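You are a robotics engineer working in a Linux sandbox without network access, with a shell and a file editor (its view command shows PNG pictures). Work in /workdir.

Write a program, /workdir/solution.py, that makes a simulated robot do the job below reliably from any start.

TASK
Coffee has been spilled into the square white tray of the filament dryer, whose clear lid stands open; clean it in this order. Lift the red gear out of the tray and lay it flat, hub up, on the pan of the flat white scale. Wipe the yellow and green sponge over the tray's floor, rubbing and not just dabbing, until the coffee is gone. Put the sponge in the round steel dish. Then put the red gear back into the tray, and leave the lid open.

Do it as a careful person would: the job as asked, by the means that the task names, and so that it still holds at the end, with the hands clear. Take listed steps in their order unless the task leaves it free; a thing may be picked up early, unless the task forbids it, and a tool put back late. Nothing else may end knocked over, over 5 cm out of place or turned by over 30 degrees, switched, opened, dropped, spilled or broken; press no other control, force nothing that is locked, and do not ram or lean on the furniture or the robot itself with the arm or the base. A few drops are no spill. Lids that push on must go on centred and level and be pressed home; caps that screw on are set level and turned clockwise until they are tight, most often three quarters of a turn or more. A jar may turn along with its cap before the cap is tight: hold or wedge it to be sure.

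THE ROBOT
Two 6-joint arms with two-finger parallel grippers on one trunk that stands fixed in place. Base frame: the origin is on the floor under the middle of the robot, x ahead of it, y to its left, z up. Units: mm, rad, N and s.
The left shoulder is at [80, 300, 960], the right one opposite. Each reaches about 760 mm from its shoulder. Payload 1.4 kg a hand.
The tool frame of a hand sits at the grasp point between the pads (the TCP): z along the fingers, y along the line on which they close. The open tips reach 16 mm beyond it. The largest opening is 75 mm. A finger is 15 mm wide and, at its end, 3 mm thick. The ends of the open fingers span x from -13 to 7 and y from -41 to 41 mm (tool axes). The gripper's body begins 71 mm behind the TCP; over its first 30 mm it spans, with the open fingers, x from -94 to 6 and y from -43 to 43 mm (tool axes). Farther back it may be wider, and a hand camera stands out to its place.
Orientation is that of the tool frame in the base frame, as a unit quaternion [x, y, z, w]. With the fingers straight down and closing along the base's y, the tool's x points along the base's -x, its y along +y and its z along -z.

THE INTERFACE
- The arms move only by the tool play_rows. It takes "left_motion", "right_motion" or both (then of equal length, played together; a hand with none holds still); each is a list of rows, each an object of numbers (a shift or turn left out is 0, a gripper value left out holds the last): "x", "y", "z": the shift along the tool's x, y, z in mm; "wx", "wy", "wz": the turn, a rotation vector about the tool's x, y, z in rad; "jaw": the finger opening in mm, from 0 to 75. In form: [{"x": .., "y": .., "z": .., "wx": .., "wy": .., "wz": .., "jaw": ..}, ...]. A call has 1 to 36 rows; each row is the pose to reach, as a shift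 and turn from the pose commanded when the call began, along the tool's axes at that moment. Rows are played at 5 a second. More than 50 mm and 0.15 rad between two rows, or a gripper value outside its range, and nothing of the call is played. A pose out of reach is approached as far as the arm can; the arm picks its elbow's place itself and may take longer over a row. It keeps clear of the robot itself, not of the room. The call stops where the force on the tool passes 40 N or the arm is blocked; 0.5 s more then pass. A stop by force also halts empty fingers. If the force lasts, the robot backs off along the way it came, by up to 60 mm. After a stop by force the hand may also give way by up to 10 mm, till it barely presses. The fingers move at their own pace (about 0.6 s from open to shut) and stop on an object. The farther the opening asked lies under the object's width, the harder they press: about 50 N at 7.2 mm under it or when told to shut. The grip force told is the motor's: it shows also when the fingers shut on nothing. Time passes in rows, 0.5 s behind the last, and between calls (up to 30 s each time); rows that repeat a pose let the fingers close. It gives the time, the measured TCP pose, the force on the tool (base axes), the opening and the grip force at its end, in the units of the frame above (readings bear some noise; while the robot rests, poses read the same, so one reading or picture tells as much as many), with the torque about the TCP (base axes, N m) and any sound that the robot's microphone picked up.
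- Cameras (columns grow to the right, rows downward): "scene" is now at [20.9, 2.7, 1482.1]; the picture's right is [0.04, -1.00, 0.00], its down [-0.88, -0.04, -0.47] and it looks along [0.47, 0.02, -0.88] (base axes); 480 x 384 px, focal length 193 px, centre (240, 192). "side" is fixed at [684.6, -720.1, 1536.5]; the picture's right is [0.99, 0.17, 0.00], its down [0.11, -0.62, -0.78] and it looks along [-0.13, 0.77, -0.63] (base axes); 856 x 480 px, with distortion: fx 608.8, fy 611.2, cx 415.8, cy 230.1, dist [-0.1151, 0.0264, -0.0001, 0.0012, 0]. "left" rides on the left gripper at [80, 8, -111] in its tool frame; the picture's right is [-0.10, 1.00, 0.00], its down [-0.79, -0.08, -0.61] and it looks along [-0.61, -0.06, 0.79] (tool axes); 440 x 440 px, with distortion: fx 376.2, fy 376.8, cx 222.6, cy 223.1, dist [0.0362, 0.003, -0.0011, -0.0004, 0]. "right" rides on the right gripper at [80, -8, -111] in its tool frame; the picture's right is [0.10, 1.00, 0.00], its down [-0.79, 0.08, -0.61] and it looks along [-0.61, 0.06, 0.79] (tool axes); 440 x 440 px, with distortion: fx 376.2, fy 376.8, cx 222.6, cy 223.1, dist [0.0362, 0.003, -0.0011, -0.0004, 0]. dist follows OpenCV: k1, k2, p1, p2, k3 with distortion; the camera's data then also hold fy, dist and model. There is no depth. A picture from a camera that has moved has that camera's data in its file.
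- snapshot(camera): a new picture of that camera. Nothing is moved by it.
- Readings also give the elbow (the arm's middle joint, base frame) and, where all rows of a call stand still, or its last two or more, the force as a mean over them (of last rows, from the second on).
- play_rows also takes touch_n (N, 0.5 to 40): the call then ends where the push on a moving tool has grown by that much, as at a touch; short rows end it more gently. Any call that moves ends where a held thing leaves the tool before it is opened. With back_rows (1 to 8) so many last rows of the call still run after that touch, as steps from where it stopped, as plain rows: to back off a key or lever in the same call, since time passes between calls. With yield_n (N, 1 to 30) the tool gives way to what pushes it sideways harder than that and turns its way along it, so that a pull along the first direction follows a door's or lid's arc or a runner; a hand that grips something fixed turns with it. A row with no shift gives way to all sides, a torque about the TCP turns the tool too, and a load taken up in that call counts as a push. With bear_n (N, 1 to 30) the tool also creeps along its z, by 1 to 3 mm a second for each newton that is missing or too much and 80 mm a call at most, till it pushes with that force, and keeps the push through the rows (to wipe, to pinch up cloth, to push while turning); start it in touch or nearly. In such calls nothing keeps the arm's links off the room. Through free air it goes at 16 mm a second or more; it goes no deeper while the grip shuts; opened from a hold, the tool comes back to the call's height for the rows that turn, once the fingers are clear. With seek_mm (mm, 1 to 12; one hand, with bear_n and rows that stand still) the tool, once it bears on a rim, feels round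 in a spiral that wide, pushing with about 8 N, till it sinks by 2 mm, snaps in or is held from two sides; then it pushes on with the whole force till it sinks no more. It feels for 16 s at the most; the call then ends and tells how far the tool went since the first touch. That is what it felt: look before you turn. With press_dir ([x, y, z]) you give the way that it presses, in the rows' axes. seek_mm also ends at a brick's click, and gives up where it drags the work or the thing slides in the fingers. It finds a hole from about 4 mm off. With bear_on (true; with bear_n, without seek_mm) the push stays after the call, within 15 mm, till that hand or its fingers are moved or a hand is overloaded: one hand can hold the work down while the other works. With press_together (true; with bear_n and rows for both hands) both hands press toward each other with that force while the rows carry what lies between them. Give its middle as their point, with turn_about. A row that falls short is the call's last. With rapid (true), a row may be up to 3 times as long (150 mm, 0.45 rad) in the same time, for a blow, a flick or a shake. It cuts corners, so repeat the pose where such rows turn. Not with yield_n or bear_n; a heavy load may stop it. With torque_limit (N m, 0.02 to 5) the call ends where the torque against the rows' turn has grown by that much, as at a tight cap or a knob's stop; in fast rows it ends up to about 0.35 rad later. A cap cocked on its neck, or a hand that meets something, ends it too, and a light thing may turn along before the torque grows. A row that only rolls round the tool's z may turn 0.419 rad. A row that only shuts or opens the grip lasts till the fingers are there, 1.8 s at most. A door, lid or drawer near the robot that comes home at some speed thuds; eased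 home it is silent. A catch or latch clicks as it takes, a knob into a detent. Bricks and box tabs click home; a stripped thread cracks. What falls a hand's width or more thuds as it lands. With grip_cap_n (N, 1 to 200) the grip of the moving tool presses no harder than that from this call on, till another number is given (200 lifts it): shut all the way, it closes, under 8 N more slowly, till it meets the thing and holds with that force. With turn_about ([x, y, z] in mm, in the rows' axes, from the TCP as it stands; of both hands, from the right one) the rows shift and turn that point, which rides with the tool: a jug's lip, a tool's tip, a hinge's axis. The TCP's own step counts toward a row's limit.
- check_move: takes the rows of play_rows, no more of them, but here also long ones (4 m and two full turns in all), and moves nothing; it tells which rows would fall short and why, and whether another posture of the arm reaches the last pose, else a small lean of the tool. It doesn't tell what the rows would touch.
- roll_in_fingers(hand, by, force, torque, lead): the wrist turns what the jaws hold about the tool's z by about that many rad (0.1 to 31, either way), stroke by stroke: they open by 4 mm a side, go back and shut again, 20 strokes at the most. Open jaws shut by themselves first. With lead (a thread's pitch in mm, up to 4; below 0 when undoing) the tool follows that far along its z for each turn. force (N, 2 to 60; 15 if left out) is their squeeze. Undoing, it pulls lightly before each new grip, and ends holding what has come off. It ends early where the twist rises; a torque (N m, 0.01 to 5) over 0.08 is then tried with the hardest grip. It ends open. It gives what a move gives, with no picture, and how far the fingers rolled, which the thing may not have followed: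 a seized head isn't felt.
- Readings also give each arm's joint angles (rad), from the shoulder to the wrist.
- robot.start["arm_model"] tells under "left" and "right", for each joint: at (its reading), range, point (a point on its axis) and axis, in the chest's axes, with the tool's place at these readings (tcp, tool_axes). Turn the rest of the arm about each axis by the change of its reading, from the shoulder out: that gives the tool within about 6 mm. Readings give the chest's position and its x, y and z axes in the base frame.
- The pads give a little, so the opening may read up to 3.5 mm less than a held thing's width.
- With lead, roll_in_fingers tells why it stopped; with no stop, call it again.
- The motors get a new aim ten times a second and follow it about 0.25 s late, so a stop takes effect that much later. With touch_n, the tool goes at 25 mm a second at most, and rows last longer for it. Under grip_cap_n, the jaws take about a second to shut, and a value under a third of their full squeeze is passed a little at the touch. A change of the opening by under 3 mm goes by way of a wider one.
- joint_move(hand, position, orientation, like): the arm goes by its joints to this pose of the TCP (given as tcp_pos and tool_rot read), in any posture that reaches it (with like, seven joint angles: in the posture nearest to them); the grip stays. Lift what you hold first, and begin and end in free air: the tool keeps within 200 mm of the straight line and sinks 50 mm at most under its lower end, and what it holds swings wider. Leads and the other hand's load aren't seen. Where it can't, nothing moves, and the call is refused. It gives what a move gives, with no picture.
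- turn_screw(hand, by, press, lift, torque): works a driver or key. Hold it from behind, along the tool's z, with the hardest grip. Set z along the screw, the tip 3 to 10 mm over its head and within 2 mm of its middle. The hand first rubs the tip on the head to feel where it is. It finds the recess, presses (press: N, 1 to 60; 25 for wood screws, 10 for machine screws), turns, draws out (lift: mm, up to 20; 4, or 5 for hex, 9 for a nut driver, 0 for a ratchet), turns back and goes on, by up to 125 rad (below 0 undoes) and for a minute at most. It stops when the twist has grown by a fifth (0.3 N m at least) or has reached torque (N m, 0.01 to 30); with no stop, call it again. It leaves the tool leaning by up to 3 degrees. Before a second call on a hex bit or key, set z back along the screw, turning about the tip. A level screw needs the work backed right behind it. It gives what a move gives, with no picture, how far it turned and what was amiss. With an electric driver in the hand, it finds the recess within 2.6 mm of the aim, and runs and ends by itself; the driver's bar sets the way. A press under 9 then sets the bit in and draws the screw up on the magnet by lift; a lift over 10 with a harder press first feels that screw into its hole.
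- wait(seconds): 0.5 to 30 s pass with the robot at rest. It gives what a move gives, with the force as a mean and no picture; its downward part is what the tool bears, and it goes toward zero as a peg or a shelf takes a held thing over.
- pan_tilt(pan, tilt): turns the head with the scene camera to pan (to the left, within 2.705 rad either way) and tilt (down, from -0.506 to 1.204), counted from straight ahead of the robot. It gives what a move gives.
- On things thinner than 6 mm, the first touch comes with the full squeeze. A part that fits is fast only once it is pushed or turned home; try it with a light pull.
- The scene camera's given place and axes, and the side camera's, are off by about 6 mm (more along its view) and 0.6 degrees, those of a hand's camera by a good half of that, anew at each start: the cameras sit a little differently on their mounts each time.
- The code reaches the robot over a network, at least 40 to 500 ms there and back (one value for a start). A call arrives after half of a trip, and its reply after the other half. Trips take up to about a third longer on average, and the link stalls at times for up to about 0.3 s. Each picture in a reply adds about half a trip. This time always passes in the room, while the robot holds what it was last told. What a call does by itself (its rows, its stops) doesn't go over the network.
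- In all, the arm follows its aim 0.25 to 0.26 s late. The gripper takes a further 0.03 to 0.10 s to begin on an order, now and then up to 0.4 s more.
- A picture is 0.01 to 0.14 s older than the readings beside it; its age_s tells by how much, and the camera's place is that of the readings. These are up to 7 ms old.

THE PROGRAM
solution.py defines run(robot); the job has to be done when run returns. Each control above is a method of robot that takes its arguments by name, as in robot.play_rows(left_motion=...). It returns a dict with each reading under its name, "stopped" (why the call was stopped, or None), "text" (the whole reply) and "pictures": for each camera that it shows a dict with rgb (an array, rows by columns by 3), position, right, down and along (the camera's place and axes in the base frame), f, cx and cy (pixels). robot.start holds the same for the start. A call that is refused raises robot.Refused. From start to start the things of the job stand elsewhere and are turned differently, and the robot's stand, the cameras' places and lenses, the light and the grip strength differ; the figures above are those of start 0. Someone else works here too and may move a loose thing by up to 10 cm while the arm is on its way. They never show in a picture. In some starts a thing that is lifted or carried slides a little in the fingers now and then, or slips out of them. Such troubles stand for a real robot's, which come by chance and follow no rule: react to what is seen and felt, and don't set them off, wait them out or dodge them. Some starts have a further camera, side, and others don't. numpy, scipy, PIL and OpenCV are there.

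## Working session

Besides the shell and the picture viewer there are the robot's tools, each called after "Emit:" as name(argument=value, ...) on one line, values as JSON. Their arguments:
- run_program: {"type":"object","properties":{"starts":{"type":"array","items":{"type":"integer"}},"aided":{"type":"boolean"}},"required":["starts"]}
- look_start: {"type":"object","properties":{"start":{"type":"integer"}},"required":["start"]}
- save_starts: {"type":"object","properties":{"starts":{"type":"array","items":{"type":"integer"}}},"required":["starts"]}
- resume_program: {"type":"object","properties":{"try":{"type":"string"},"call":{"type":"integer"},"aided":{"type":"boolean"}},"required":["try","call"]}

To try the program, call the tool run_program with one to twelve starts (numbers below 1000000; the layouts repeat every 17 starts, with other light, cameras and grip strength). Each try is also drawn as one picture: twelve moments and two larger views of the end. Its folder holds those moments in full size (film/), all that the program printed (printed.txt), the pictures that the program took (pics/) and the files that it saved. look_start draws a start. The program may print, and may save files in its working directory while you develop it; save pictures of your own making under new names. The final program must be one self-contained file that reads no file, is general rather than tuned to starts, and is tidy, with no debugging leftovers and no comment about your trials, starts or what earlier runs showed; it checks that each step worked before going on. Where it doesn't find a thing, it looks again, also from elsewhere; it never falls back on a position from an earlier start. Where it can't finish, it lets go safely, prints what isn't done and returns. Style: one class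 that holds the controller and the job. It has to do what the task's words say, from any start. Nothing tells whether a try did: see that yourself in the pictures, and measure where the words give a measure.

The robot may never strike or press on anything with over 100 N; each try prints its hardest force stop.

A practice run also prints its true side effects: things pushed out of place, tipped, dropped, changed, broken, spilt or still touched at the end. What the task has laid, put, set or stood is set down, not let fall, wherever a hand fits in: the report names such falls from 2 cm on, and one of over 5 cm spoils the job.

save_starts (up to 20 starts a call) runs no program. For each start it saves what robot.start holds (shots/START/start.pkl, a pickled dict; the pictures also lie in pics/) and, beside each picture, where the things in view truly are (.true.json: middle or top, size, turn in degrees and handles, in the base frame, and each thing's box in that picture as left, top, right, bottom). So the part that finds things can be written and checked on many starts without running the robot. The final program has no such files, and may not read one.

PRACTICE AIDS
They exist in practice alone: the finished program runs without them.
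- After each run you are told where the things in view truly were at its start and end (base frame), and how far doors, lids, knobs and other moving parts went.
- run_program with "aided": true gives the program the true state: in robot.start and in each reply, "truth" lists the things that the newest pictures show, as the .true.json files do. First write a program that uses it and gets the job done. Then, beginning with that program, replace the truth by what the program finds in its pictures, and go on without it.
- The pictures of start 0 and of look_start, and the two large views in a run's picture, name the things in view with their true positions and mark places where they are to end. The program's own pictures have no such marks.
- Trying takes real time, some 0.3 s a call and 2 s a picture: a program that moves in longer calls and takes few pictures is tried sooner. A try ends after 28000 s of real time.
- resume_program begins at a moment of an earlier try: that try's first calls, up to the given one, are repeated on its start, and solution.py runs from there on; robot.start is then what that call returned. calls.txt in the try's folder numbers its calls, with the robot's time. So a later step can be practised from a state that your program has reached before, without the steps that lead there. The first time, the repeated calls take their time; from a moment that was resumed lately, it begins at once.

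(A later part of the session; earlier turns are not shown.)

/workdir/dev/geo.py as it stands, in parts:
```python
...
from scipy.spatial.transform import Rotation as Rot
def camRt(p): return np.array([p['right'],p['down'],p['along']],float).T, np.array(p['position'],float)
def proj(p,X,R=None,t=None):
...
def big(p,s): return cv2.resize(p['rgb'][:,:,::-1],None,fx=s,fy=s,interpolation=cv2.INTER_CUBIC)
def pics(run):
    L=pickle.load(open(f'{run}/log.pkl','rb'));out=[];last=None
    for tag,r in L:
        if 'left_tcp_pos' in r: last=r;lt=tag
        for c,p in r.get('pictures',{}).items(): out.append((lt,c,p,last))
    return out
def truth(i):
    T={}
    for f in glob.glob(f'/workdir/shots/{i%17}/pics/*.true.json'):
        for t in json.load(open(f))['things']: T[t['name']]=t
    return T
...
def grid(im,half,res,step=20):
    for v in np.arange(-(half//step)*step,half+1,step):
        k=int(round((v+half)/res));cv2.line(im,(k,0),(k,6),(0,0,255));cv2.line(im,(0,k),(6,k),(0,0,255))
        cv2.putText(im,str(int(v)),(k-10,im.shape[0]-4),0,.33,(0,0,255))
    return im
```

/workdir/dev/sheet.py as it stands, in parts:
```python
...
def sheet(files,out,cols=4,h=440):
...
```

View /workdir/v/a.png

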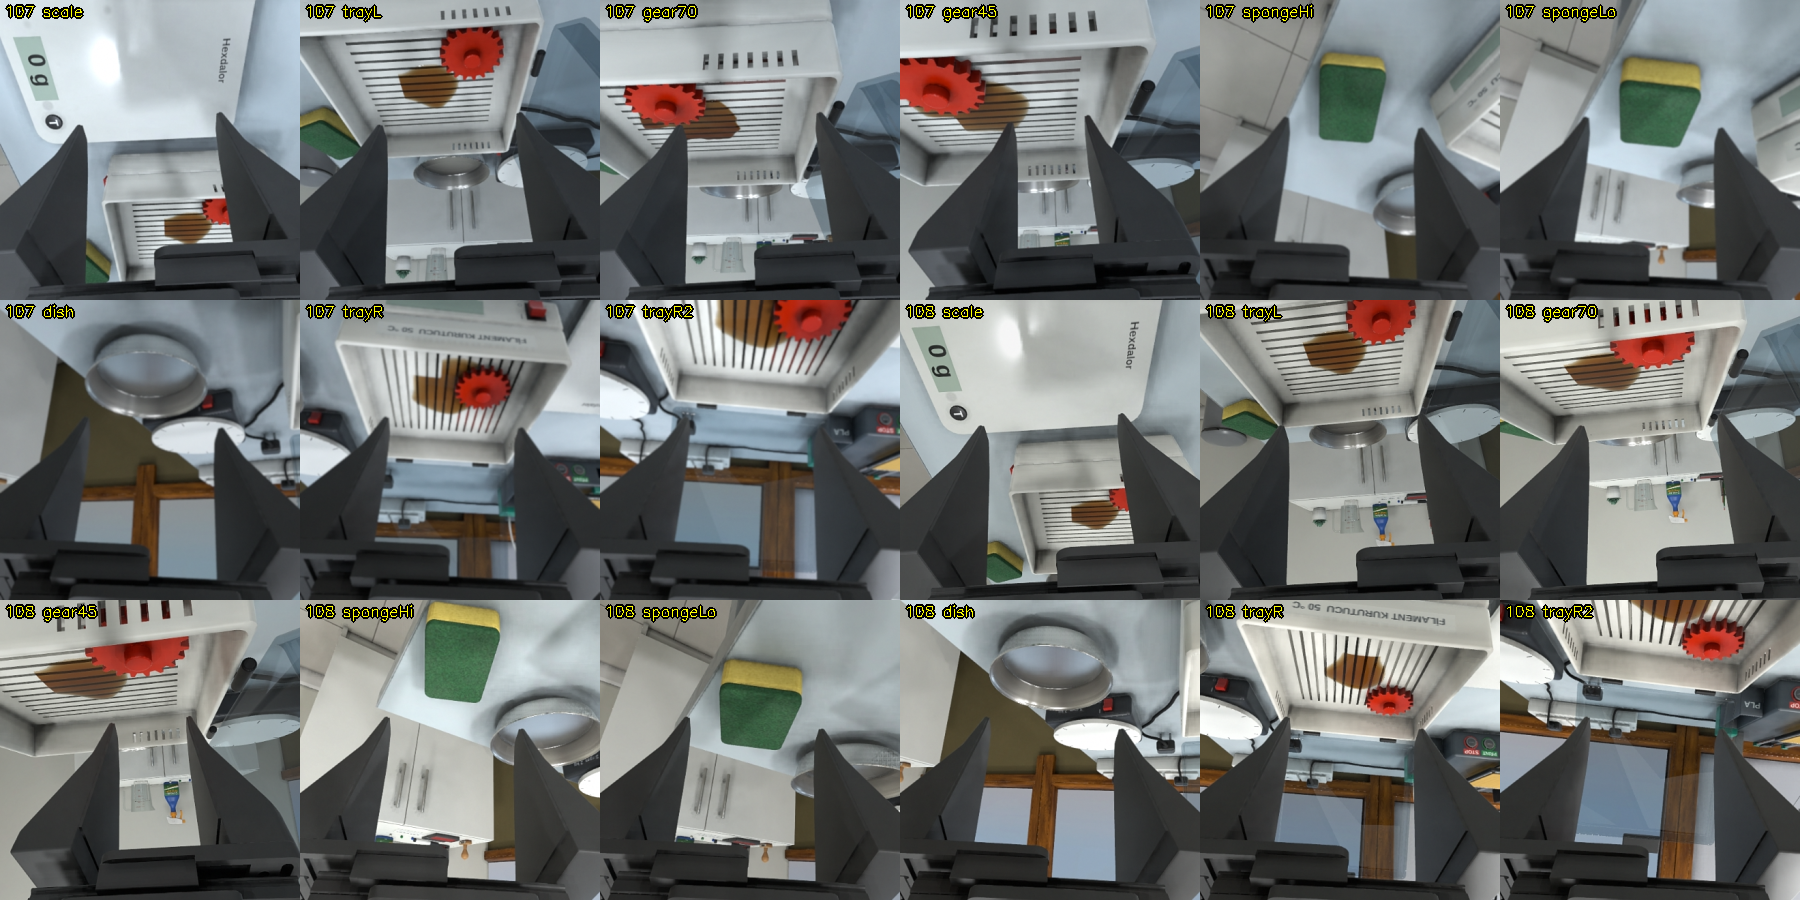

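```bash
cd /workdir; cat > dev/vis.py <<'EOF'
import numpy as np, cv2
from scipy.spatial.transform import Rotation
from scipy.optimize import least_squares
UP=np.array([0.,0,1])
def rot(v): return Rotation.from_rotvec(v).as_matrix()
def yawm(a): return rot([0,0,np.radians(a)])
def project(view,points):
    c=(np.asarray(points,float)-view['t'])@view['R']
    z=np.maximum(c[...,2],1.0);x,y=c[...,0]/z,c[...,1]/z
    k=view['dist'];r2=np.minimum(x*x+y*y,2.0);g=1+k[0]*r2+k[1]*r2*r2
    return np.stack([view['f']*(x*g+2*k[2]*x*y+k[3]*(r2+2*x*x))+view['cx'],view['fy']*(y*g+k[2]*(r2+2*y*y)+2*k[3]*x*y)+view['cy']],-1)
def mkview(p):
    R=np.array([p['right'],p['down'],p['along']],float).T
    return dict(rgb=np.asarray(p['rgb']),R=Rotation.from_matrix(R).as_matrix(),t=np.array(p['position'],float),f=p['f'],fy=p.get('fy',p['f']),cx=p['cx']-.5,cy=p['cy']-.5,dist=np.array(p.get('dist',np.zeros(5)),float))
def sample(img,uv):
    uv=np.asarray(uv,np.float32);flat=uv.reshape(-1,2);n=len(flat);pad=(-n)%1024
    m=np.vstack([flat,np.zeros((pad,2),np.float32)]).reshape(-1,1024,2)
    out=cv2.remap(img,m,None,cv2.INTER_LINEAR,borderValue=0)
    return out.reshape((-1,)+img.shape[2:])[:n].reshape(uv.shape[:-1]+img.shape[2:])
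def edge_maps(feature,free,sigma):
    g=cv2.GaussianBlur(feature.astype(np.float32),(0,0),sigma)
    gy,gx=np.gradient(g)
    hxx=cv2.Sobel(g,-1,2,0,ksize=1);hyy=cv2.Sobel(g,-1,0,2,ksize=1);hxy=np.gradient(gx,axis=0)
    f=free[...,None].astype(np.float32)
    return np.dstack([gx,gy])*sigma*f,np.dstack([hxx,2*hxy,hyy])*sigma**2*f
def response(maps,uv,n,line):
    """uv: N x K x 2"""
    out=np.zeros(uv.shape[:2],np.float32)
    if (~line).any(): out[~line]=np.einsum('nkc,nc->nk',sample(maps[0],uv[~line]),n[~line])
    if line.any():
        m=n[line];out[line]=np.einsum('nkc,nc->nk',sample(maps[1],uv[line]),np.c_[m[:,0]**2,m[:,0]*m[:,1],m[:,1]**2])
    return out
def seg(a,b,step):
    a,b=np.array(a,float),np.array(b,float);L=np.linalg.norm(b-a);n=max(2,int(L/step))
    return np.c_[a+np.outer((np.arange(n)+.5)/n,b-a),np.tile((b-a)/L,(n,1))]
G=dict(out=92.,inn=88.,rim=36.,pitch=10.5,y0=-75,y1=60,x0=0)
def tray_model(eye,G=G):
    """rows: point, tangent (bright side on its left seen from above), is-dark-line"""
    rows=[]
    for k in range(14):
        x=(k-6.5)*G['pitch']+G['x0'];s=seg([x,G['y0'],0],[x,G['y1'],0],11)
        over=s[:,:3]+(eye-s[:,:3])*G['rim']/eye[2]
        s=s[np.abs(over[:,:2]).max(1)<G['inn']-3]
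        rows.append(np.c_[s,np.ones(len(s))])
    for a in (0,90,180,270):
        M=yawm(a);out=M[:,0]
        s=seg(M@[G['inn'],80,G['rim']],M@[G['inn'],-80,G['rim']],6);rows.append(np.c_[s,np.zeros(len(s))])
        if eye@out<G['out']:
            s=seg(M@[G['out'],-80,G['rim']],M@[G['out'],80,G['rim']],6);rows.append(np.c_[s,np.zeros(len(s))])
    return np.vstack(rows)
def place(view,model,R,t):
    P=model[:,:3]@R.T+t;uv=project(view,P);d=project(view,P+model[:,3:6]@R.T)-uv
    d/=np.linalg.norm(d,axis=1,keepdims=True)+1e-9
    return uv,np.c_[d[:,1],-d[:,0]]
def refine(view,maps,free,shape,R,t,R0,t0,sig,spans,level=.02):
    """shape(eye)->model ; prior (R0,t0) with sig (3 rot, 3 trans)"""
    for span in spans:
        model=shape((view['t']-t)@R);uv,n=place(view,model,R,t)
        ok=sample(free,uv)>.9
        if ok.sum()<20: return R,t,0.,0
        model,uv,n=model[ok],uv[ok],n[ok];line=model[:,6]>0
        off=np.arange(-span,span+.01,.5)
        r=response(maps,uv[:,None]+off[None,:,None]*n[:,None],n,line)
        peak=(r[:,1:-1]>=r[:,:-2])&(r[:,1:-1]>r[:,2:])
        w=np.where(peak,np.tanh(r[:,1:-1]/(2*level))*np.exp(-(off[1:-1]/span)**2),0)
        k=w.argmax(1);i=np.arange(len(k));a,b,c=r[i,k],r[i,k+1],r[i,k+2]
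        d=off[k+1]+.25*(a-c)/np.minimum(a-2*b+c,-1e-9)
        good=(w[i,k]>0)&(b>level/2);wt=np.where(good,np.tanh(b/(2*level)),0);d=np.where(good,d,0)
        P=model[:,:3]@R.T
        J=np.stack([((project(view,P+t+(np.cross(e,P)*1e-3 if j<3 else e*.1))-uv)*n).sum(1)/(1e-3 if j<3 else .1) for j,e in enumerate(np.vstack([np.eye(3)]*2))],1)
        prior=np.r_[Rotation.from_matrix(R0@R.T).as_rotvec(),t0-t];x=np.zeros(6)
        for _ in range(4):
            W=wt/(1+((d-J@x)/max(.6,span/4))**2)**2/max(1,span/2)**2
            x=np.linalg.solve(J.T@(W[:,None]*J)+np.diag(1/sig**2),J.T@(W*d)+prior/sig**2)
        R,t=rot(x[:3])@R,t+x[3:]
    hit=wt*np.exp(-((d-J@x)/1.0)**2)
    return R,t,hit.sum(),len(hit)
def free_mask(view):
    g=cv2.GaussianBlur(view['rgb'].astype(np.float32),(0,0),1).min(2)
    dark=cv2.morphologyEx((g<.45*np.percentile(g,92)).astype(np.uint8),cv2.MORPH_OPEN,np.ones((9,9),np.uint8))
    dark[[0,-1]]=1;dark[:,[0,-1]]=1
    return (1-cv2.dilate(dark,np.ones((7,7),np.uint8))).astype(np.float32)
def search(view,feature,free,shape,R0,t0,sig,reach=70,keep=10,level=.02):
    coarse,fine=edge_maps(feature,free,2.0),edge_maps(feature,free,1.2)
    g=np.arange(-reach,reach+1,2.5);shifts=np.stack(np.meshgrid(g,g),-1).reshape(-1,2)
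    model=shape((view['t']-t0)@R0);uv,n=place(view,model,R0,t0)
    line=model[:,6]>0
    r=np.tanh(response(coarse,uv[:,None]+shifts[None],n,line)/(2*level))
    s=(np.maximum(r[~line],0).sum(0)+.3*np.abs(r[line]).sum(0)).reshape(len(g),-1).astype(np.float32)
    top=np.flatnonzero(s>=cv2.dilate(s,np.ones((3,3),np.uint8)));top=top[np.argsort(-s.ravel()[top])][:keep]
    depth=(t0-view['t'])@view['R'][:,2];best=[]
    steps=lambda eye:(lambda m:m[m[:,6]==0])(shape(eye))
    for sh in [np.zeros(2)]+list(shifts[top]):
        t=t0+view['R'][:,:2]@sh*depth/view['f']
        R,t,_,_=refine(view,coarse,free,steps,R0,t,R0,t0,sig,(14,10,7,5),level)
        best.append(refine(view,fine,free,shape,R,t,R0,t0,sig,(5,4,3,3,2),level))
    best.sort(key=lambda b:-b[2]);R,t=best[0][:2]
    if line.any():
        for sgn in(-1,1): best.append(refine(view,fine,free,shape,R,t+sgn*G['pitch']*R[:,0],R0,t0,sig,(6,5,4,3,3,2),level))
    best.sort(key=lambda b:-b[2])
    return refine(view,fine,free,shape,*best[0][:2],R0,t0,sig,(2,2,2),level)
def logi(view): return np.log(view['rgb'].astype(np.float32)[...,:2].mean(2)+12)
EOF
cat > dev/t1.py <<'EOF'
import sys,time;sys.path.insert(0,'dev')
from geo import pics,truth,draw,big;from sheet import sheet
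from vis import *
import pickle
ims=[];res={}
for s in range(101,113):
    T=truth(s);d=np.array(T['dryer chamber']['top'])
    for tag,c,p,r in pics(f'runs/003_start{s}'):
        if tag not in('scale','trayL','gear70','gear45','trayR','trayR2') or c=='scene': continue
        v=mkview(p);t0=time.time();free=free_mask(v)
        R,t,sc,n=search(v,logi(v),free,tray_model,yawm(-45),d,np.array([.07]*3+[15]*3))
        dR=yawm(-45)@R.T;tcp=np.array(r[c+'_tcp_pos']);Rt=Rotation.from_quat(r[c+'_tool_rot']).as_matrix()
        dt=dR@(tcp-t)+d-tcp;w=np.degrees(Rotation.from_matrix(dR).as_rotvec())
        print(s,tag.ljust(7),int(sc),n,'dt',dt.round(1),'w',w.round(1),'wtool',(w@Rt).round(1)) if s<106 else 0
        res[s,tag]=(R,t,sc,n,dt,w,w@Rt,dt@Rt)
        im=big(p,1);m=tray_model((v['t']-t)@R);uv,_=place(v,m,R,t)
        for q in uv: cv2.circle(im,tuple(np.round(q*16).astype(int)),12,(0,255,0),-1,cv2.LINE_AA,4)
        if s in(101,108): ims.append((f'{s} {tag} {int(sc)}/{n}',im))
print(time.time()-t0)
pickle.dump(res,open('v/tray.pkl','wb'))
sheet(ims,'v/a.png',4,440)
EOF
python3 dev/t1.py
```

```text
101 scale   63 111 dt [  1.5  12.5 -14.4] w [-1.  -0.5  3.2] wtool [ 0.3 -1.  -3.2]
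101 trayL   75 198 dt [ -3.1  10.7 -21.9] w [-0.9  2.4  1.3] wtool [ 1.7  1.  -2.1]
101 gear70  78 161 dt [-25.  -15.  -11.7] w [0.8 4.9 0.8] wtool [ 2.1  4.  -2.2]
101 gear45  41 180 dt [-7.4 -4.5 21.6] w [-1.6  1.6 -1.1] wtool [ 2.6 -0.  -0.3]
101 trayR   126 231 dt [1.2 4.1 4.2] w [-2.2 -1.1  3.1] wtool [ 0.8  0.7 -3.8]
101 trayR2  63 172 dt [ 4.8 -4.9 -0. ] w [-0.4  1.   1.9] wtool [-1.5  1.  -1.3]
102 scale   74 145 dt [25.1 -6.4 20.2] w [3.2 1.8 0.8] wtool [-1.1  3.5 -0.8]
102 trayL   156 234 dt [2.9 3.1 3.3] w [2.4 1.3 1.5] wtool [-1.1  2.7 -1.3]
102 gear70  95 149 dt [ 0.5 -4.3 -5.5] w [1.6 0.8 1.8] wtool [-1.2  1.7 -1.5]
102 gear45  99 139 dt [ 0.3 -0.6 -5.2] w [1.  0.4 2.3] wtool [-1.3  1.  -1.9]
102 trayR   93 215 dt [-3.3  1.7 -2.2] w [ 0.  -2.   0.9] wtool [ 0.9 -1.4 -1.4]
102 trayR2  88 184 dt [-5.8 -5.  -1.9] w [ 0.8 -2.4  1.5] wtool [ 0.1 -2.3 -1.9]
103 scale   75 130 dt [17.5  0.6 15.7] w [ 2.3  2.1 -0.7] wtool [-0.2  3.1  0.7]
103 trayL   134 216 dt [2.6 4.1 1.9] w [ 1.9  1.1 -0.2] wtool [-0.6  2.1  0.3]
103 gear70  87 129 dt [ 0.5  0.  -8.6] w [-0.2 -0.1 -0.4] wtool [ 0.2 -0.2  0.4]
103 gear45  93 132 dt [-0.2  2.2 -2.6] w [ 1.1  1.  -0.5] wtool [0.1 1.5 0.5]
103 trayR   132 223 dt [-1.3  8.8 -1.2] w [-0.4 -2.2 -0.9] wtool [ 2.  -1.3  0.5]
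103 trayR2  86 186 dt [0.  8.5 2.1] w [-0.9 -0.9 -1.1] wtool [ 1.7 -0.   0.4]
104 scale   60 230 dt [ 39.4 -21.3  37. ] w [ 0.4 -1.3 -0.6] wtool [-1.2 -0.7  0.6]
104 trayL   105 215 dt [ 2.6 -8.8 -5.2] w [ 1.2  0.2 -1.2] wtool [-0.7  1.   1.2]
104 gear70  100 154 dt [-3.1 -1.8 -7.6] w [ 1.   1.  -1.9] wtool [0.5 1.5 1.8]
104 gear45  96 137 dt [-3.3  1.  -5.3] w [ 1.4  0.8 -1.2] wtool [-0.1  1.6  1.2]
104 trayR   121 214 dt [ 1.2 13.1 -2. ] w [-1.  -2.7  2.3] wtool [ 2.2 -1.2 -2.7]
104 trayR2  76 162 dt [-22.4   3.8   2. ] w [-1.2 -3.4  1.7] wtool [ 2.  -1.5 -3.1]
105 scale   68 233 dt [ 49.2 -16.1  55.4] w [ 1.8  3.7 -0.4] wtool [1.3 3.9 0.4]
105 trayL   145 232 dt [ 0.2  2.  -0.2] w [ 1.4  2.4 -0.1] wtool [ 0.8  2.7 -0. ]
105 gear70  82 171 dt [ 7.4 -4.1 -2.5] w [ 1.2  2.6 -0.1] wtool [ 0.9  2.6 -0.2]
105 gear45  104 143 dt [-2.8 -1.3 -7. ] w [0.7 1.3 0.9] wtool [ 0.1  1.4 -1. ]
105 trayR   117 211 dt [-3.3  0.1 -8.2] w [-2.8  4.7 -2.1] wtool [-0.4  5.3  2.4]
105 trayR2  93 210 dt [  5.   -8.  -17.1] w [-1.9  3.7 -1.6] wtool [-0.2  3.9  2. ]
0.4457969665527344
```

View /workdir/v/a.png

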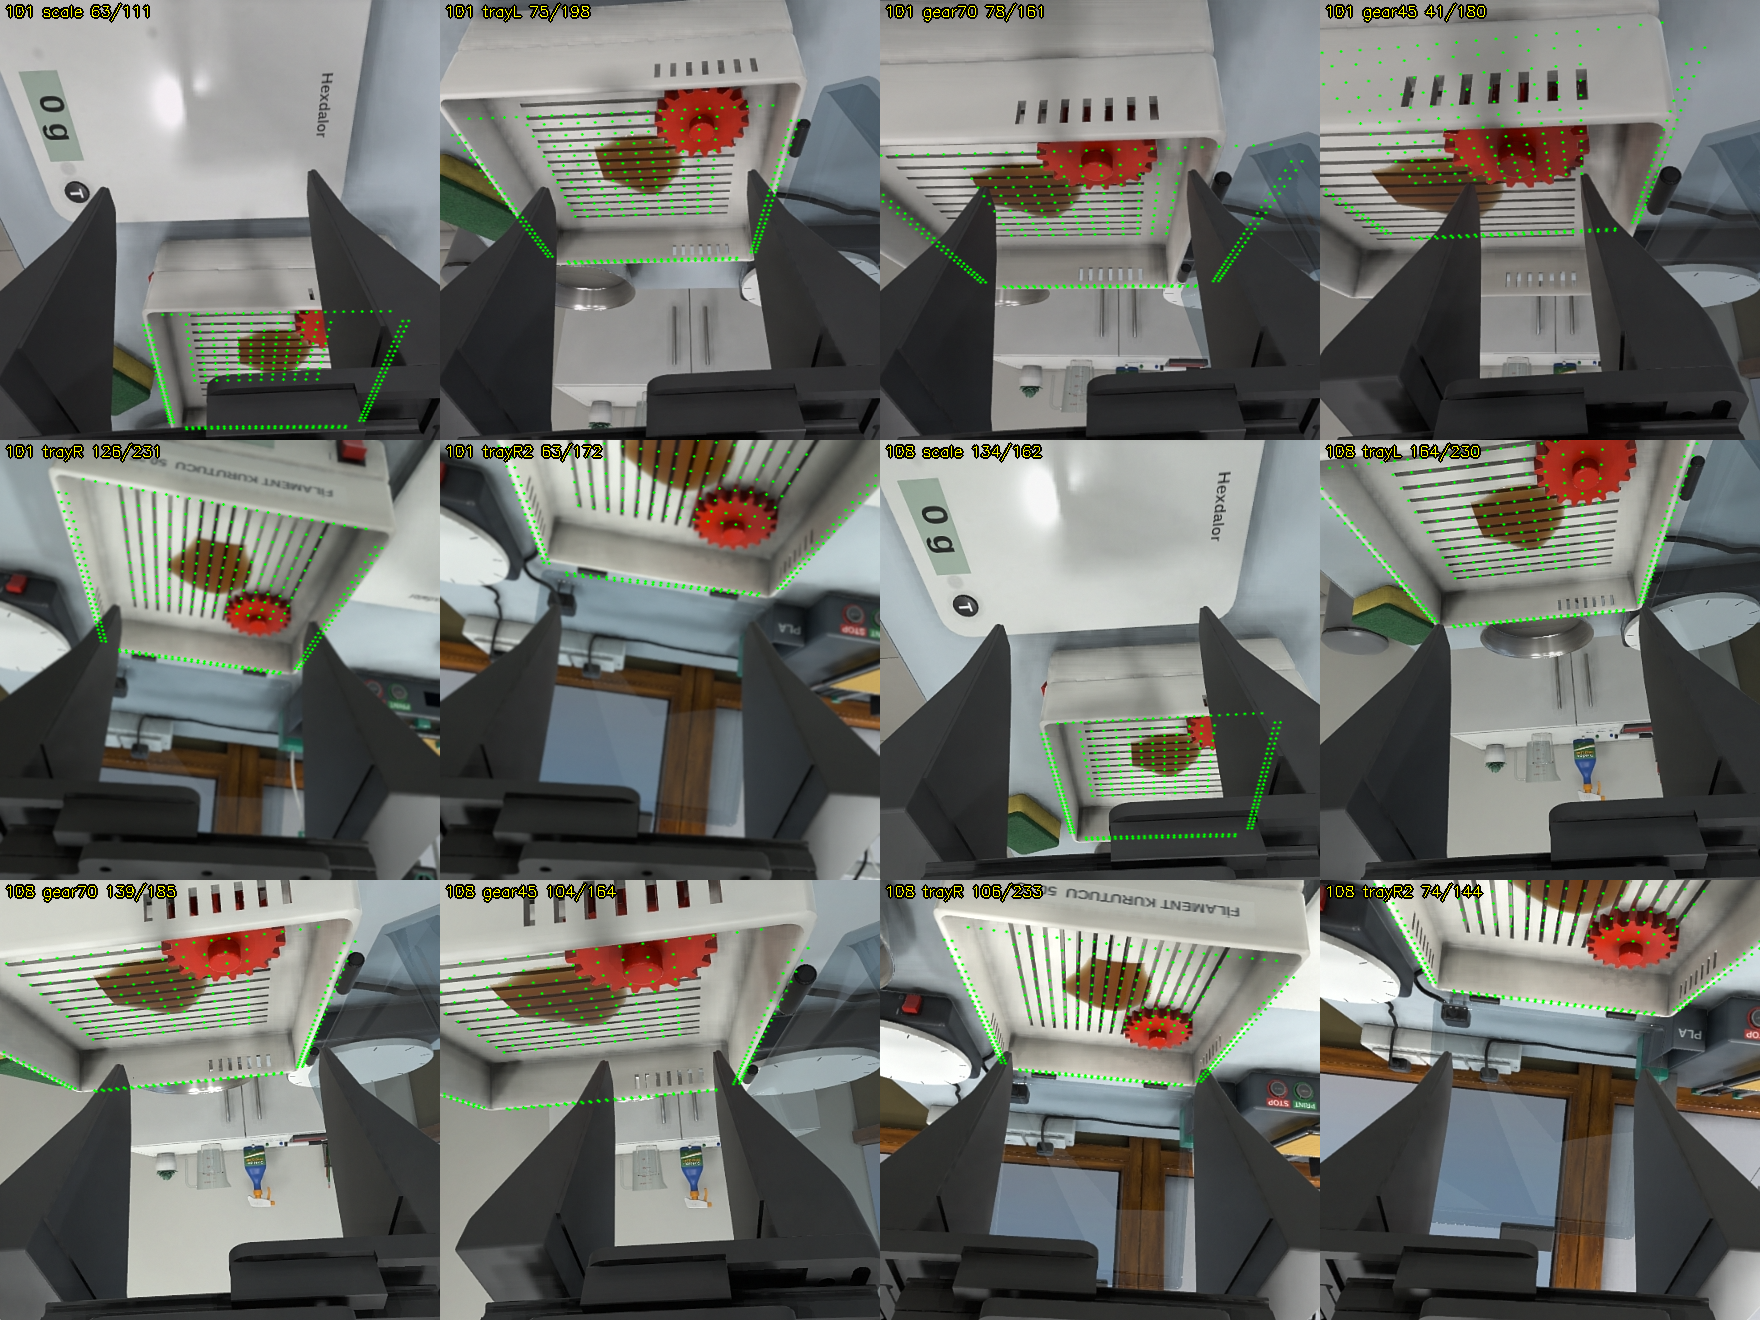

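```bash
cd /workdir; cat > dev/t2.py <<'EOF'
import sys,time;sys.path.insert(0,'dev')
from geo import pics,truth,grid;from sheet import sheet
from vis import *
import pickle
def orth(v,R,t,z,half=110,res=.25):
    g=np.arange(-half,half+res/2,res);X,Y=np.meshgrid(g,-g)
    return sample(v['rgb'].astype(np.float32),project(v,np.dstack([X,Y,X*0+z])@R.T+t))
V=[]
for i in range(17):
    s=pickle.load(open(f'shots/{i}/start.pkl','rb'));V.append((i,mkview(s['pictures']['side'])))
acc={0:[],36:[]}
for i,v in V:
    d=np.array(truth(i)['dryer chamber']['top']);R=yawm(-45)
    ref=None
    im=orth(v,R,d,0).mean(2)
    if i==0: base=im;sh=np.zeros(2)
    else:
        m=cv2.matchTemplate(im,base[130:700,150:700],cv2.TM_CCOEFF_NORMED);k=np.unravel_index(m.argmax(),m.shape);sh=np.array([k[1]-150,-(k[0]-130)])*.25
    t=d+R[:,:2]@sh
    a=orth(v,R,t,0);prof=a[640:700,170:690].mean((0,2));prof=prof-cv2.GaussianBlur(prof[:,None],(0,0),30)[:,0]
    ps=np.arange(9.5,11.5,.01);x=np.arange(len(prof))*.25;pw=[abs((prof*np.hanning(len(x))*np.exp(2j*np.pi*x/p)).sum()) for p in ps]
    print(i,sh,v['t'],round(ps[np.argmax(pw)],2))
    for z in acc: acc[z].append(orth(v,R,t,z))
sheet([(str(z),grid(np.ascontiguousarray(np.median(acc[z],0).astype(np.uint8)[...,::-1]),110,.25,10)) for z in acc],'v/a.png',2,881)
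EOF
python3 dev/t2.py
```

```text
0 [0. 0.] [ 684.6 -720.1 1536.5] 10.38
1 [-2.    4.25] [ 642.  -643.  1553.3] 10.48
2 [-13.5   -7.25] [1096.8 -241.9 1453.9] 10.58
3 [-8.75  3.5 ] [ 920.6 -394.9 1630.2] 10.68
4 [-10.75  -1.75] [1478.8 -233.3 1586.6] 10.6
5 [-7.25  1.75] [1182.8  223.6 1968.9] 10.51
6 [-17.25   1.75] [1377.5 -312.4 1824.1] 10.7
7 [-3.75  3.75] [1009.4  104.1 1605.7] 10.52
8 [-11.25   3.25] [ 927.2 -417.  1520.4] 10.62
9 [-11.5   0. ] [1034.7  125.4 1662.8] 10.65
10 [-12.25  10.25] [ 891.   128.7 1673.5] 10.51
11 [-25.75   5.75] [1059.4 -438.3 1451.4] 10.77
12 [-7.    3.25] [1245.2 -110.4 1424.7] 10.52
13 [-9.25  6.25] [1065.7 -447.6 1411.6] 10.51
14 [-15.25   0.75] [ 906.8 -472.7 1558.3] 10.63
15 [-4.   7.5] [ 785.6 -635.3 1446.5] 10.47
16 [-4.25 10.25] [ 859.3 -637.6 1489.7] 10.43
```

View /workdir/v/a.png

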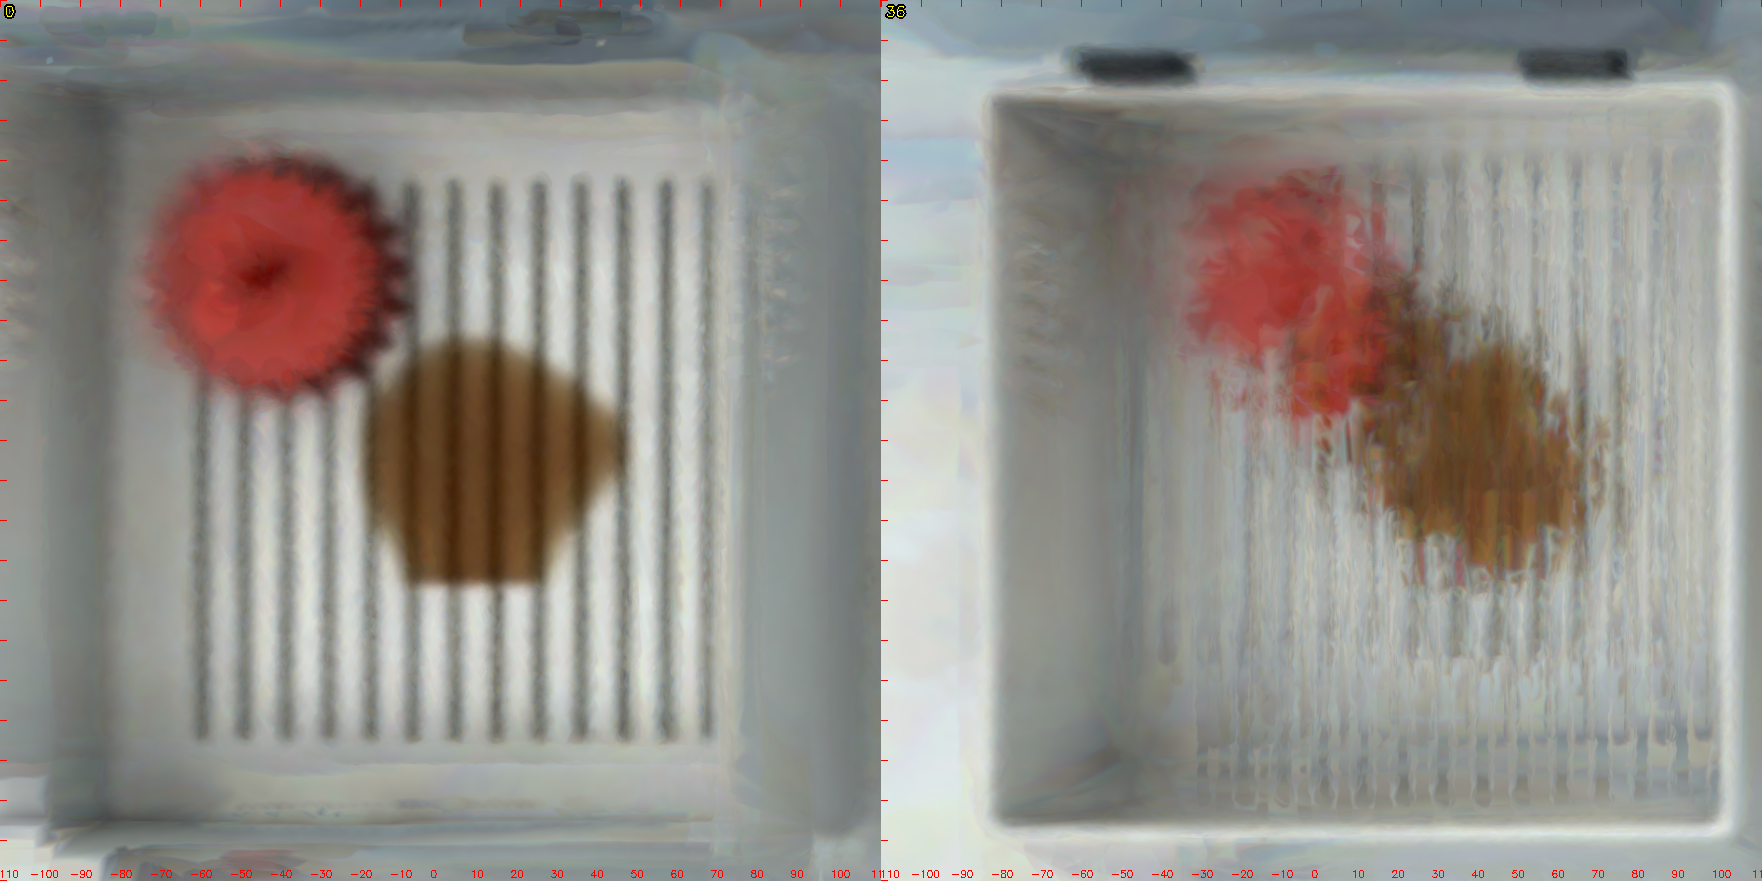

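```bash
cd /workdir; sed -i 's/^G=dict.*/G=dict(out=94.,inn=90.5,rim=36.,pitch=10.55,y0=-68,y1=68,x0=0)/' dev/vis.py; cat > dev/t3.py <<'EOF'
import sys,time;sys.path.insert(0,'dev')
from geo import pics,truth
from vis import *
import vis,pickle
D=[];sig=np.array([.07]*3+[15]*3)
for s in range(101,113):
    T=truth(s);d=np.array(T['dryer chamber']['top'])
    for tag,c,p,r in pics(f'runs/003_start{s}'):
        if tag not in('trayL','gear70','trayR') or c=='scene': continue
        v=mkview(p);free=free_mask(v)
        R,t,sc,n=search(v,logi(v),free,tray_model,yawm(-45),d,sig)
        D.append([v,edge_maps(logi(v),free,1.2),free,R,t,d,sc/n])
print(np.round([x[-1] for x in D],2))
D=[x for x in D if x[-1]>.5]
def total(upd=False):
    S=0
    for x in D:
        R,t,sc,n=refine(x[0],x[1],x[2],tray_model,x[3],x[4],yawm(-45),x[5],sig,(3,2,2));S+=sc/n
        if upd: x[3],x[4]=R,t
    return S/len(D)
for it in range(2):
  for k,st in(('inn',.5),('out',.5),('rim',1),('x0',.5)):
    b=G[k];r=[]
    for j in range(-3,4): G[k]=b+j*st;r.append(total())
    G[k]=b+(np.argmax(r)-3)*st;total(True);print(k,G[k],np.round(r,3))
EOF
python3 dev/t3.py
```

```text
[0.74 0.4  0.65 0.68 0.71 0.65 0.78 0.76 0.71 0.77 0.7  0.57 0.8  0.75
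 0.65 0.8  0.33 0.65 0.67 0.47 0.64 0.79 0.72 0.64 0.72 0.69 0.72 0.69
 0.73 0.64 0.76 0.7  0.65 0.7  0.68 0.65]
inn 90.5 [0.665 0.68  0.694 0.702 0.695 0.683 0.675]
out 94.0 [0.619 0.646 0.683 0.701 0.699 0.684 0.675]
rim 36.0 [0.594 0.658 0.683 0.702 0.699 0.647 0.587]
x0 0.0 [0.634 0.671 0.693 0.701 0.698 0.687 0.668]
inn 90.5 [0.665 0.68  0.694 0.702 0.695 0.683 0.675]
out 94.0 [0.617 0.646 0.683 0.701 0.699 0.684 0.675]
rim 36.0 [0.593 0.658 0.683 0.702 0.699 0.647 0.587]
x0 0.0 [0.632 0.671 0.693 0.701 0.698 0.687 0.668]
```

```bash
cd /workdir; cat >> dev/vis.py <<'EOF'
G.update(out=94.2,rim=36.3)
def refine(view,maps,free,shape,pose,prior,spans,level=.02):
    R,t=pose;R0,t0,pivot,sig=prior
    for span in spans:
        model=shape((view['t']-t)@R);uv,n=place(view,model,R,t)
        ok=sample(free,uv)>.9
        if ok.sum()<20: return (R,t),0.,1
        model,uv,n=model[ok],uv[ok],n[ok];line=model[:,6]>0
        off=np.linspace(-span,span,int(min(4*span,20))+1)
        r=response(maps,uv[:,None]+off[None,:,None]*n[:,None],n,line)
        peak=(r[:,1:-1]>=r[:,:-2])&(r[:,1:-1]>r[:,2:])
        w=np.where(peak,np.tanh(r[:,1:-1]/(2*level))*np.exp(-(off[1:-1]/span)**2),0)
        k=w.argmax(1);i=np.arange(len(k));a,b,c=r[i,k],r[i,k+1],r[i,k+2]
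        good=(w[i,k]>0)&(b>level/3);wt=np.where(good,np.tanh(b/(1.5*level)),0)
        d=np.where(good,off[k+1]+(off[1]-off[0])/2*(a-c)/np.minimum(a-2*b+c,-1e-9),0)
        P=model[:,:3]@R.T+t;E=np.eye(3)[:,None]
        G3=((project(view,P+.1*E)-uv)*n).sum(2).T/.1
        at=t+R@R0.T@(pivot-t0)
        J=np.c_[np.cross(P-at,G3),G3]
        pull=np.r_[Rotation.from_matrix(R0@R.T).as_rotvec(),pivot-at];x=np.zeros(6)
        for _ in range(4):
            W=wt/(1+((d-J@x)/max(.8,span/3))**2)**2/max(1,span/2)**2
            x=np.linalg.solve(J.T@(W[:,None]*J)+np.diag(1/sig**2),J.T@(W*d)+pull/sig**2)
        R,t=rot(x[:3])@R,at+x[3:]+rot(x[:3])@(t-at)
    hit=wt*np.exp(-(d-J@x)**2)
    return (R,t),hit.sum()-.3*len(hit)-.5*np.sum((pull/sig)**2),hit.mean()
def search(view,feature,free,shape,prior,reach=66,keep=3,level=.02):
    R0,t0,pivot,sig=prior
    coarse,fine=edge_maps(feature,free,2.2),edge_maps(feature,free,1.2)
    g=np.arange(-reach,reach+1,3);shifts=np.stack(np.meshgrid(g,g),-1).reshape(-1,2)
    sight=t0-view['t'];cands=[(R0,t0)]
    steps=lambda eye:(lambda m:m[m[:,6]==0])(shape(eye))
    for roll in(-.05,0,.05):
      for far in(-.06,0,.06):
        R,t=rot(roll*sight/np.linalg.norm(sight))@R0,t0+far*sight
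        model=shape((view['t']-t)@R)[::2];uv,n=place(view,model,R,t);line=model[:,6]>0
        r=np.tanh(response(coarse,uv[:,None]+shifts[None],n,line)/(2*level))
        s=(np.maximum(r[~line],0).sum(0)+.5*np.abs(r[line]).sum(0)).reshape(len(g),-1).astype(np.float32)
        top=np.flatnonzero(s>=cv2.dilate(s,np.ones((3,3),np.uint8)))
        for sh in shifts[top[np.argsort(-s.ravel()[top])][:keep]]:
            cands.append((R,t+view['R'][:,:2]@sh*((t-view['t'])@view['R'][:,2])/view['f']))
    best=[]
    for pose in cands:
        pose=refine(view,coarse,free,steps,pose,prior,(10,7,5),level)[0]
        best.append(refine(view,fine,free,shape,pose,prior,(5,4,3,2),level))
    R,t=max(best,key=lambda b:b[1])[0]
    for d in ([1,0,0],[-1,0,0],[0,1,0],[0,-1,0],[0,0,0]):
        best.append(refine(view,fine,free,shape,(R,t+R@d*G['pitch']),prior,(8,6,5,4,3,2),level))
    return refine(view,fine,free,shape,max(best,key=lambda b:b[1])[0],prior,(3,2,2),level)
EOF
cat > dev/t1.py <<'EOF'
import sys,time;sys.path.insert(0,'dev')
from geo import pics,truth,draw,big;from sheet import sheet
from vis import *
import pickle
np.set_printoptions(precision=1,suppress=True,floatmode='fixed',sign=' ')
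ims=[];res={}
for s in range(101,113):
    T=truth(s);d=np.array(T['dryer chamber']['top']);out=[]
    for tag,c,p,r in pics(f'runs/003_start{s}'):
        if tag not in('trayL','gear70','gear45','trayR','trayR2') or c=='scene': continue
        v=mkview(p);t0=time.time();free=free_mask(v);tcp=np.array(r[c+'_tcp_pos'])
        (R,t),sc,n=search(v,logi(v),free,tray_model,(yawm(-45),d,tcp,np.array([.05]*3+[8]*3)))
        dR=yawm(-45)@R.T;Rt=Rotation.from_quat(r[c+'_tool_rot']).as_matrix()
        dt=dR@(tcp-t)+d-tcp;w=np.degrees(Rotation.from_matrix(dR).as_rotvec())
        out.append(f'{n:.2f} '+' '.join('%.0f'%x for x in dt)+' /'+' '.join('%.1f'%x for x in w@Rt))
        res[s,tag]=(R,t,sc,n,dt,w,w@Rt,dt@Rt)
    print(s,' | '.join(out))
print(time.time()-t0)
pickle.dump(res,open('v/tray.pkl','wb'))
EOF
python3 dev/t1.py
```

```text
101 0.74 1 7 -14 /1.7 3.8 -2.1 | 0.57 3 7 -17 /2.2 2.9 -2.5 | 0.44 -0 13 -15 /1.5 2.5 -0.0 | 0.69 -1 1 4 /0.8 -0.2 -3.8 | 0.59 -2 -1 3 /0.8 -0.0 -3.9
102 0.77 -2 0 -0 /-1.5 1.6 -1.6 | 0.78 0 -0 -5 /-1.1 1.2 -1.6 | 0.78 -1 2 -2 /-1.2 1.8 -1.7 | 0.68 3 8 4 /0.7 -1.0 -1.3 | 0.57 -0 1 2 /0.2 -2.3 -1.9
103 0.77 -2 2 -0 /-0.8 1.3 0.1 | 0.78 -2 2 -1 /-0.6 1.6 0.1 | 0.83 1 4 -2 /-0.1 1.4 0.4 | 0.74 -2 3 2 /0.8 -1.6 0.1 | 0.61 -5 3 4 /1.5 -1.3 -0.4
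104 0.75 2 3 9 /0.3 4.1 1.9 | 0.72 -5 1 -2 /0.2 2.3 1.6 | 0.77 -4 4 -2 /0.2 2.3 1.5 | 0.73 -0 7 1 /1.4 -1.7 -3.1 | 0.62 -3 10 5 /2.3 -0.1 -2.9
105 0.80 -4 -1 -4 /0.5 1.7 -0.3 | 0.75 -4 -2 -4 /0.3 2.2 -0.6 | 0.74 -4 1 -4 /0.3 2.2 -0.8 | 0.70 2 -10 -9 /-0.5 4.4 2.4 | 0.64 2 -10 -13 /0.2 4.2 2.0
106 0.81 -2 -1 -5 /-0.3 1.7 -4.1 | 0.79 -3 -2 -5 /-0.4 2.2 -4.4 | 0.72 -2 -5 -9 /-0.6 1.0 -4.8 | 0.69 5 1 -4 /0.7 1.5 0.9 | 0.65 5 0 -5 /1.1 1.6 1.0
107 0.66 -4 -0 0 /-0.7 3.3 -2.8 | 0.70 -2 -0 -5 /-0.7 3.1 -3.0 | 0.60 -8 4 -10 /-0.4 1.5 -3.0 | 0.66 1 -8 -4 /-1.6 0.9 0.1 | 0.62 1 -10 -5 /-1.2 1.9 0.2
108 0.82 -2 -2 3 /0.4 -3.1 0.6 | 0.79 -2 -1 5 /0.5 -3.0 0.9 | 0.76 -3 2 7 /0.1 -2.3 0.6 | 0.70 2 -7 -6 /0.7 2.1 -0.6 | 0.64 1 -10 -9 /0.8 1.7 -0.6
109 0.73 5 6 7 /-0.7 2.9 5.8 | 0.75 -1 -0 -2 /-1.8 1.2 5.2 | 0.78 0 2 -2 /-1.7 1.3 5.1 | 0.75 7 4 1 /1.1 -0.2 -1.5 | 0.64 6 2 2 /1.2 0.1 -1.5
110 0.77 -5 -2 -3 /-2.5 -1.9 -0.7 | 0.76 -4 -1 -2 /-2.4 -1.5 -0.4 | 0.77 -4 1 -2 /-2.4 -1.5 -0.7 | 0.67 -1 -7 -7 /1.2 2.6 -1.0 | 0.63 -0 -7 -10 /1.3 2.6 -1.1
111 0.76 -3 -3 4 /0.1 -2.3 2.2 | 0.73 -3 -1 5 /0.1 -2.3 2.2 | 0.78 -2 1 4 /0.3 -2.3 2.3 | 0.69 0 -5 -10 /1.6 5.1 2.8 | 0.66 1 -5 -14 /2.1 5.1 2.7
112 0.78 0 -2 -5 /-0.1 0.1 -2.1 | 0.68 -7 -2 7 /-0.9 2.6 -2.5 | 0.78 1 0 -3 /-0.0 0.6 -2.1 | 0.69 -0 -5 -6 /2.3 3.7 -1.5 | 0.64 -0 -6 -10 /2.1 3.7 -1.5
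1.7893130779266357
```

```bash
cd /workdir; cat > dev/t4.py <<'EOF'
import sys,time;sys.path.insert(0,'dev')
from geo import pics,truth,draw,big;from sheet import sheet
from vis import *
import pickle
res=pickle.load(open('v/tray.pkl','rb'));ims=[]
for s,tg in [(104,'trayL'),(109,'trayL'),(112,'gear70'),(101,'gear45'),(107,'gear45'),(106,'gear45')]:
    for tag,c,p,r in pics(f'runs/003_start{s}'):
        if tag==tg and c!='scene':
            v=mkview(p);R,t=res[s,tag][:2];im=big(p,1.4);m=tray_model((v['t']-t)@R);uv,_=place(v,m,R,t)
            for q in uv: cv2.circle(im,tuple(np.round(((q+.5)*1.4-.5)*16).astype(int)),14,(0,255,0),-1,cv2.LINE_AA,4)
            ims.append((f'{s} {tag}',im[:450]))
sheet(ims,'v/a.png',3,450)
EOF
python3 dev/t4.py
```

```text
(no output)
```

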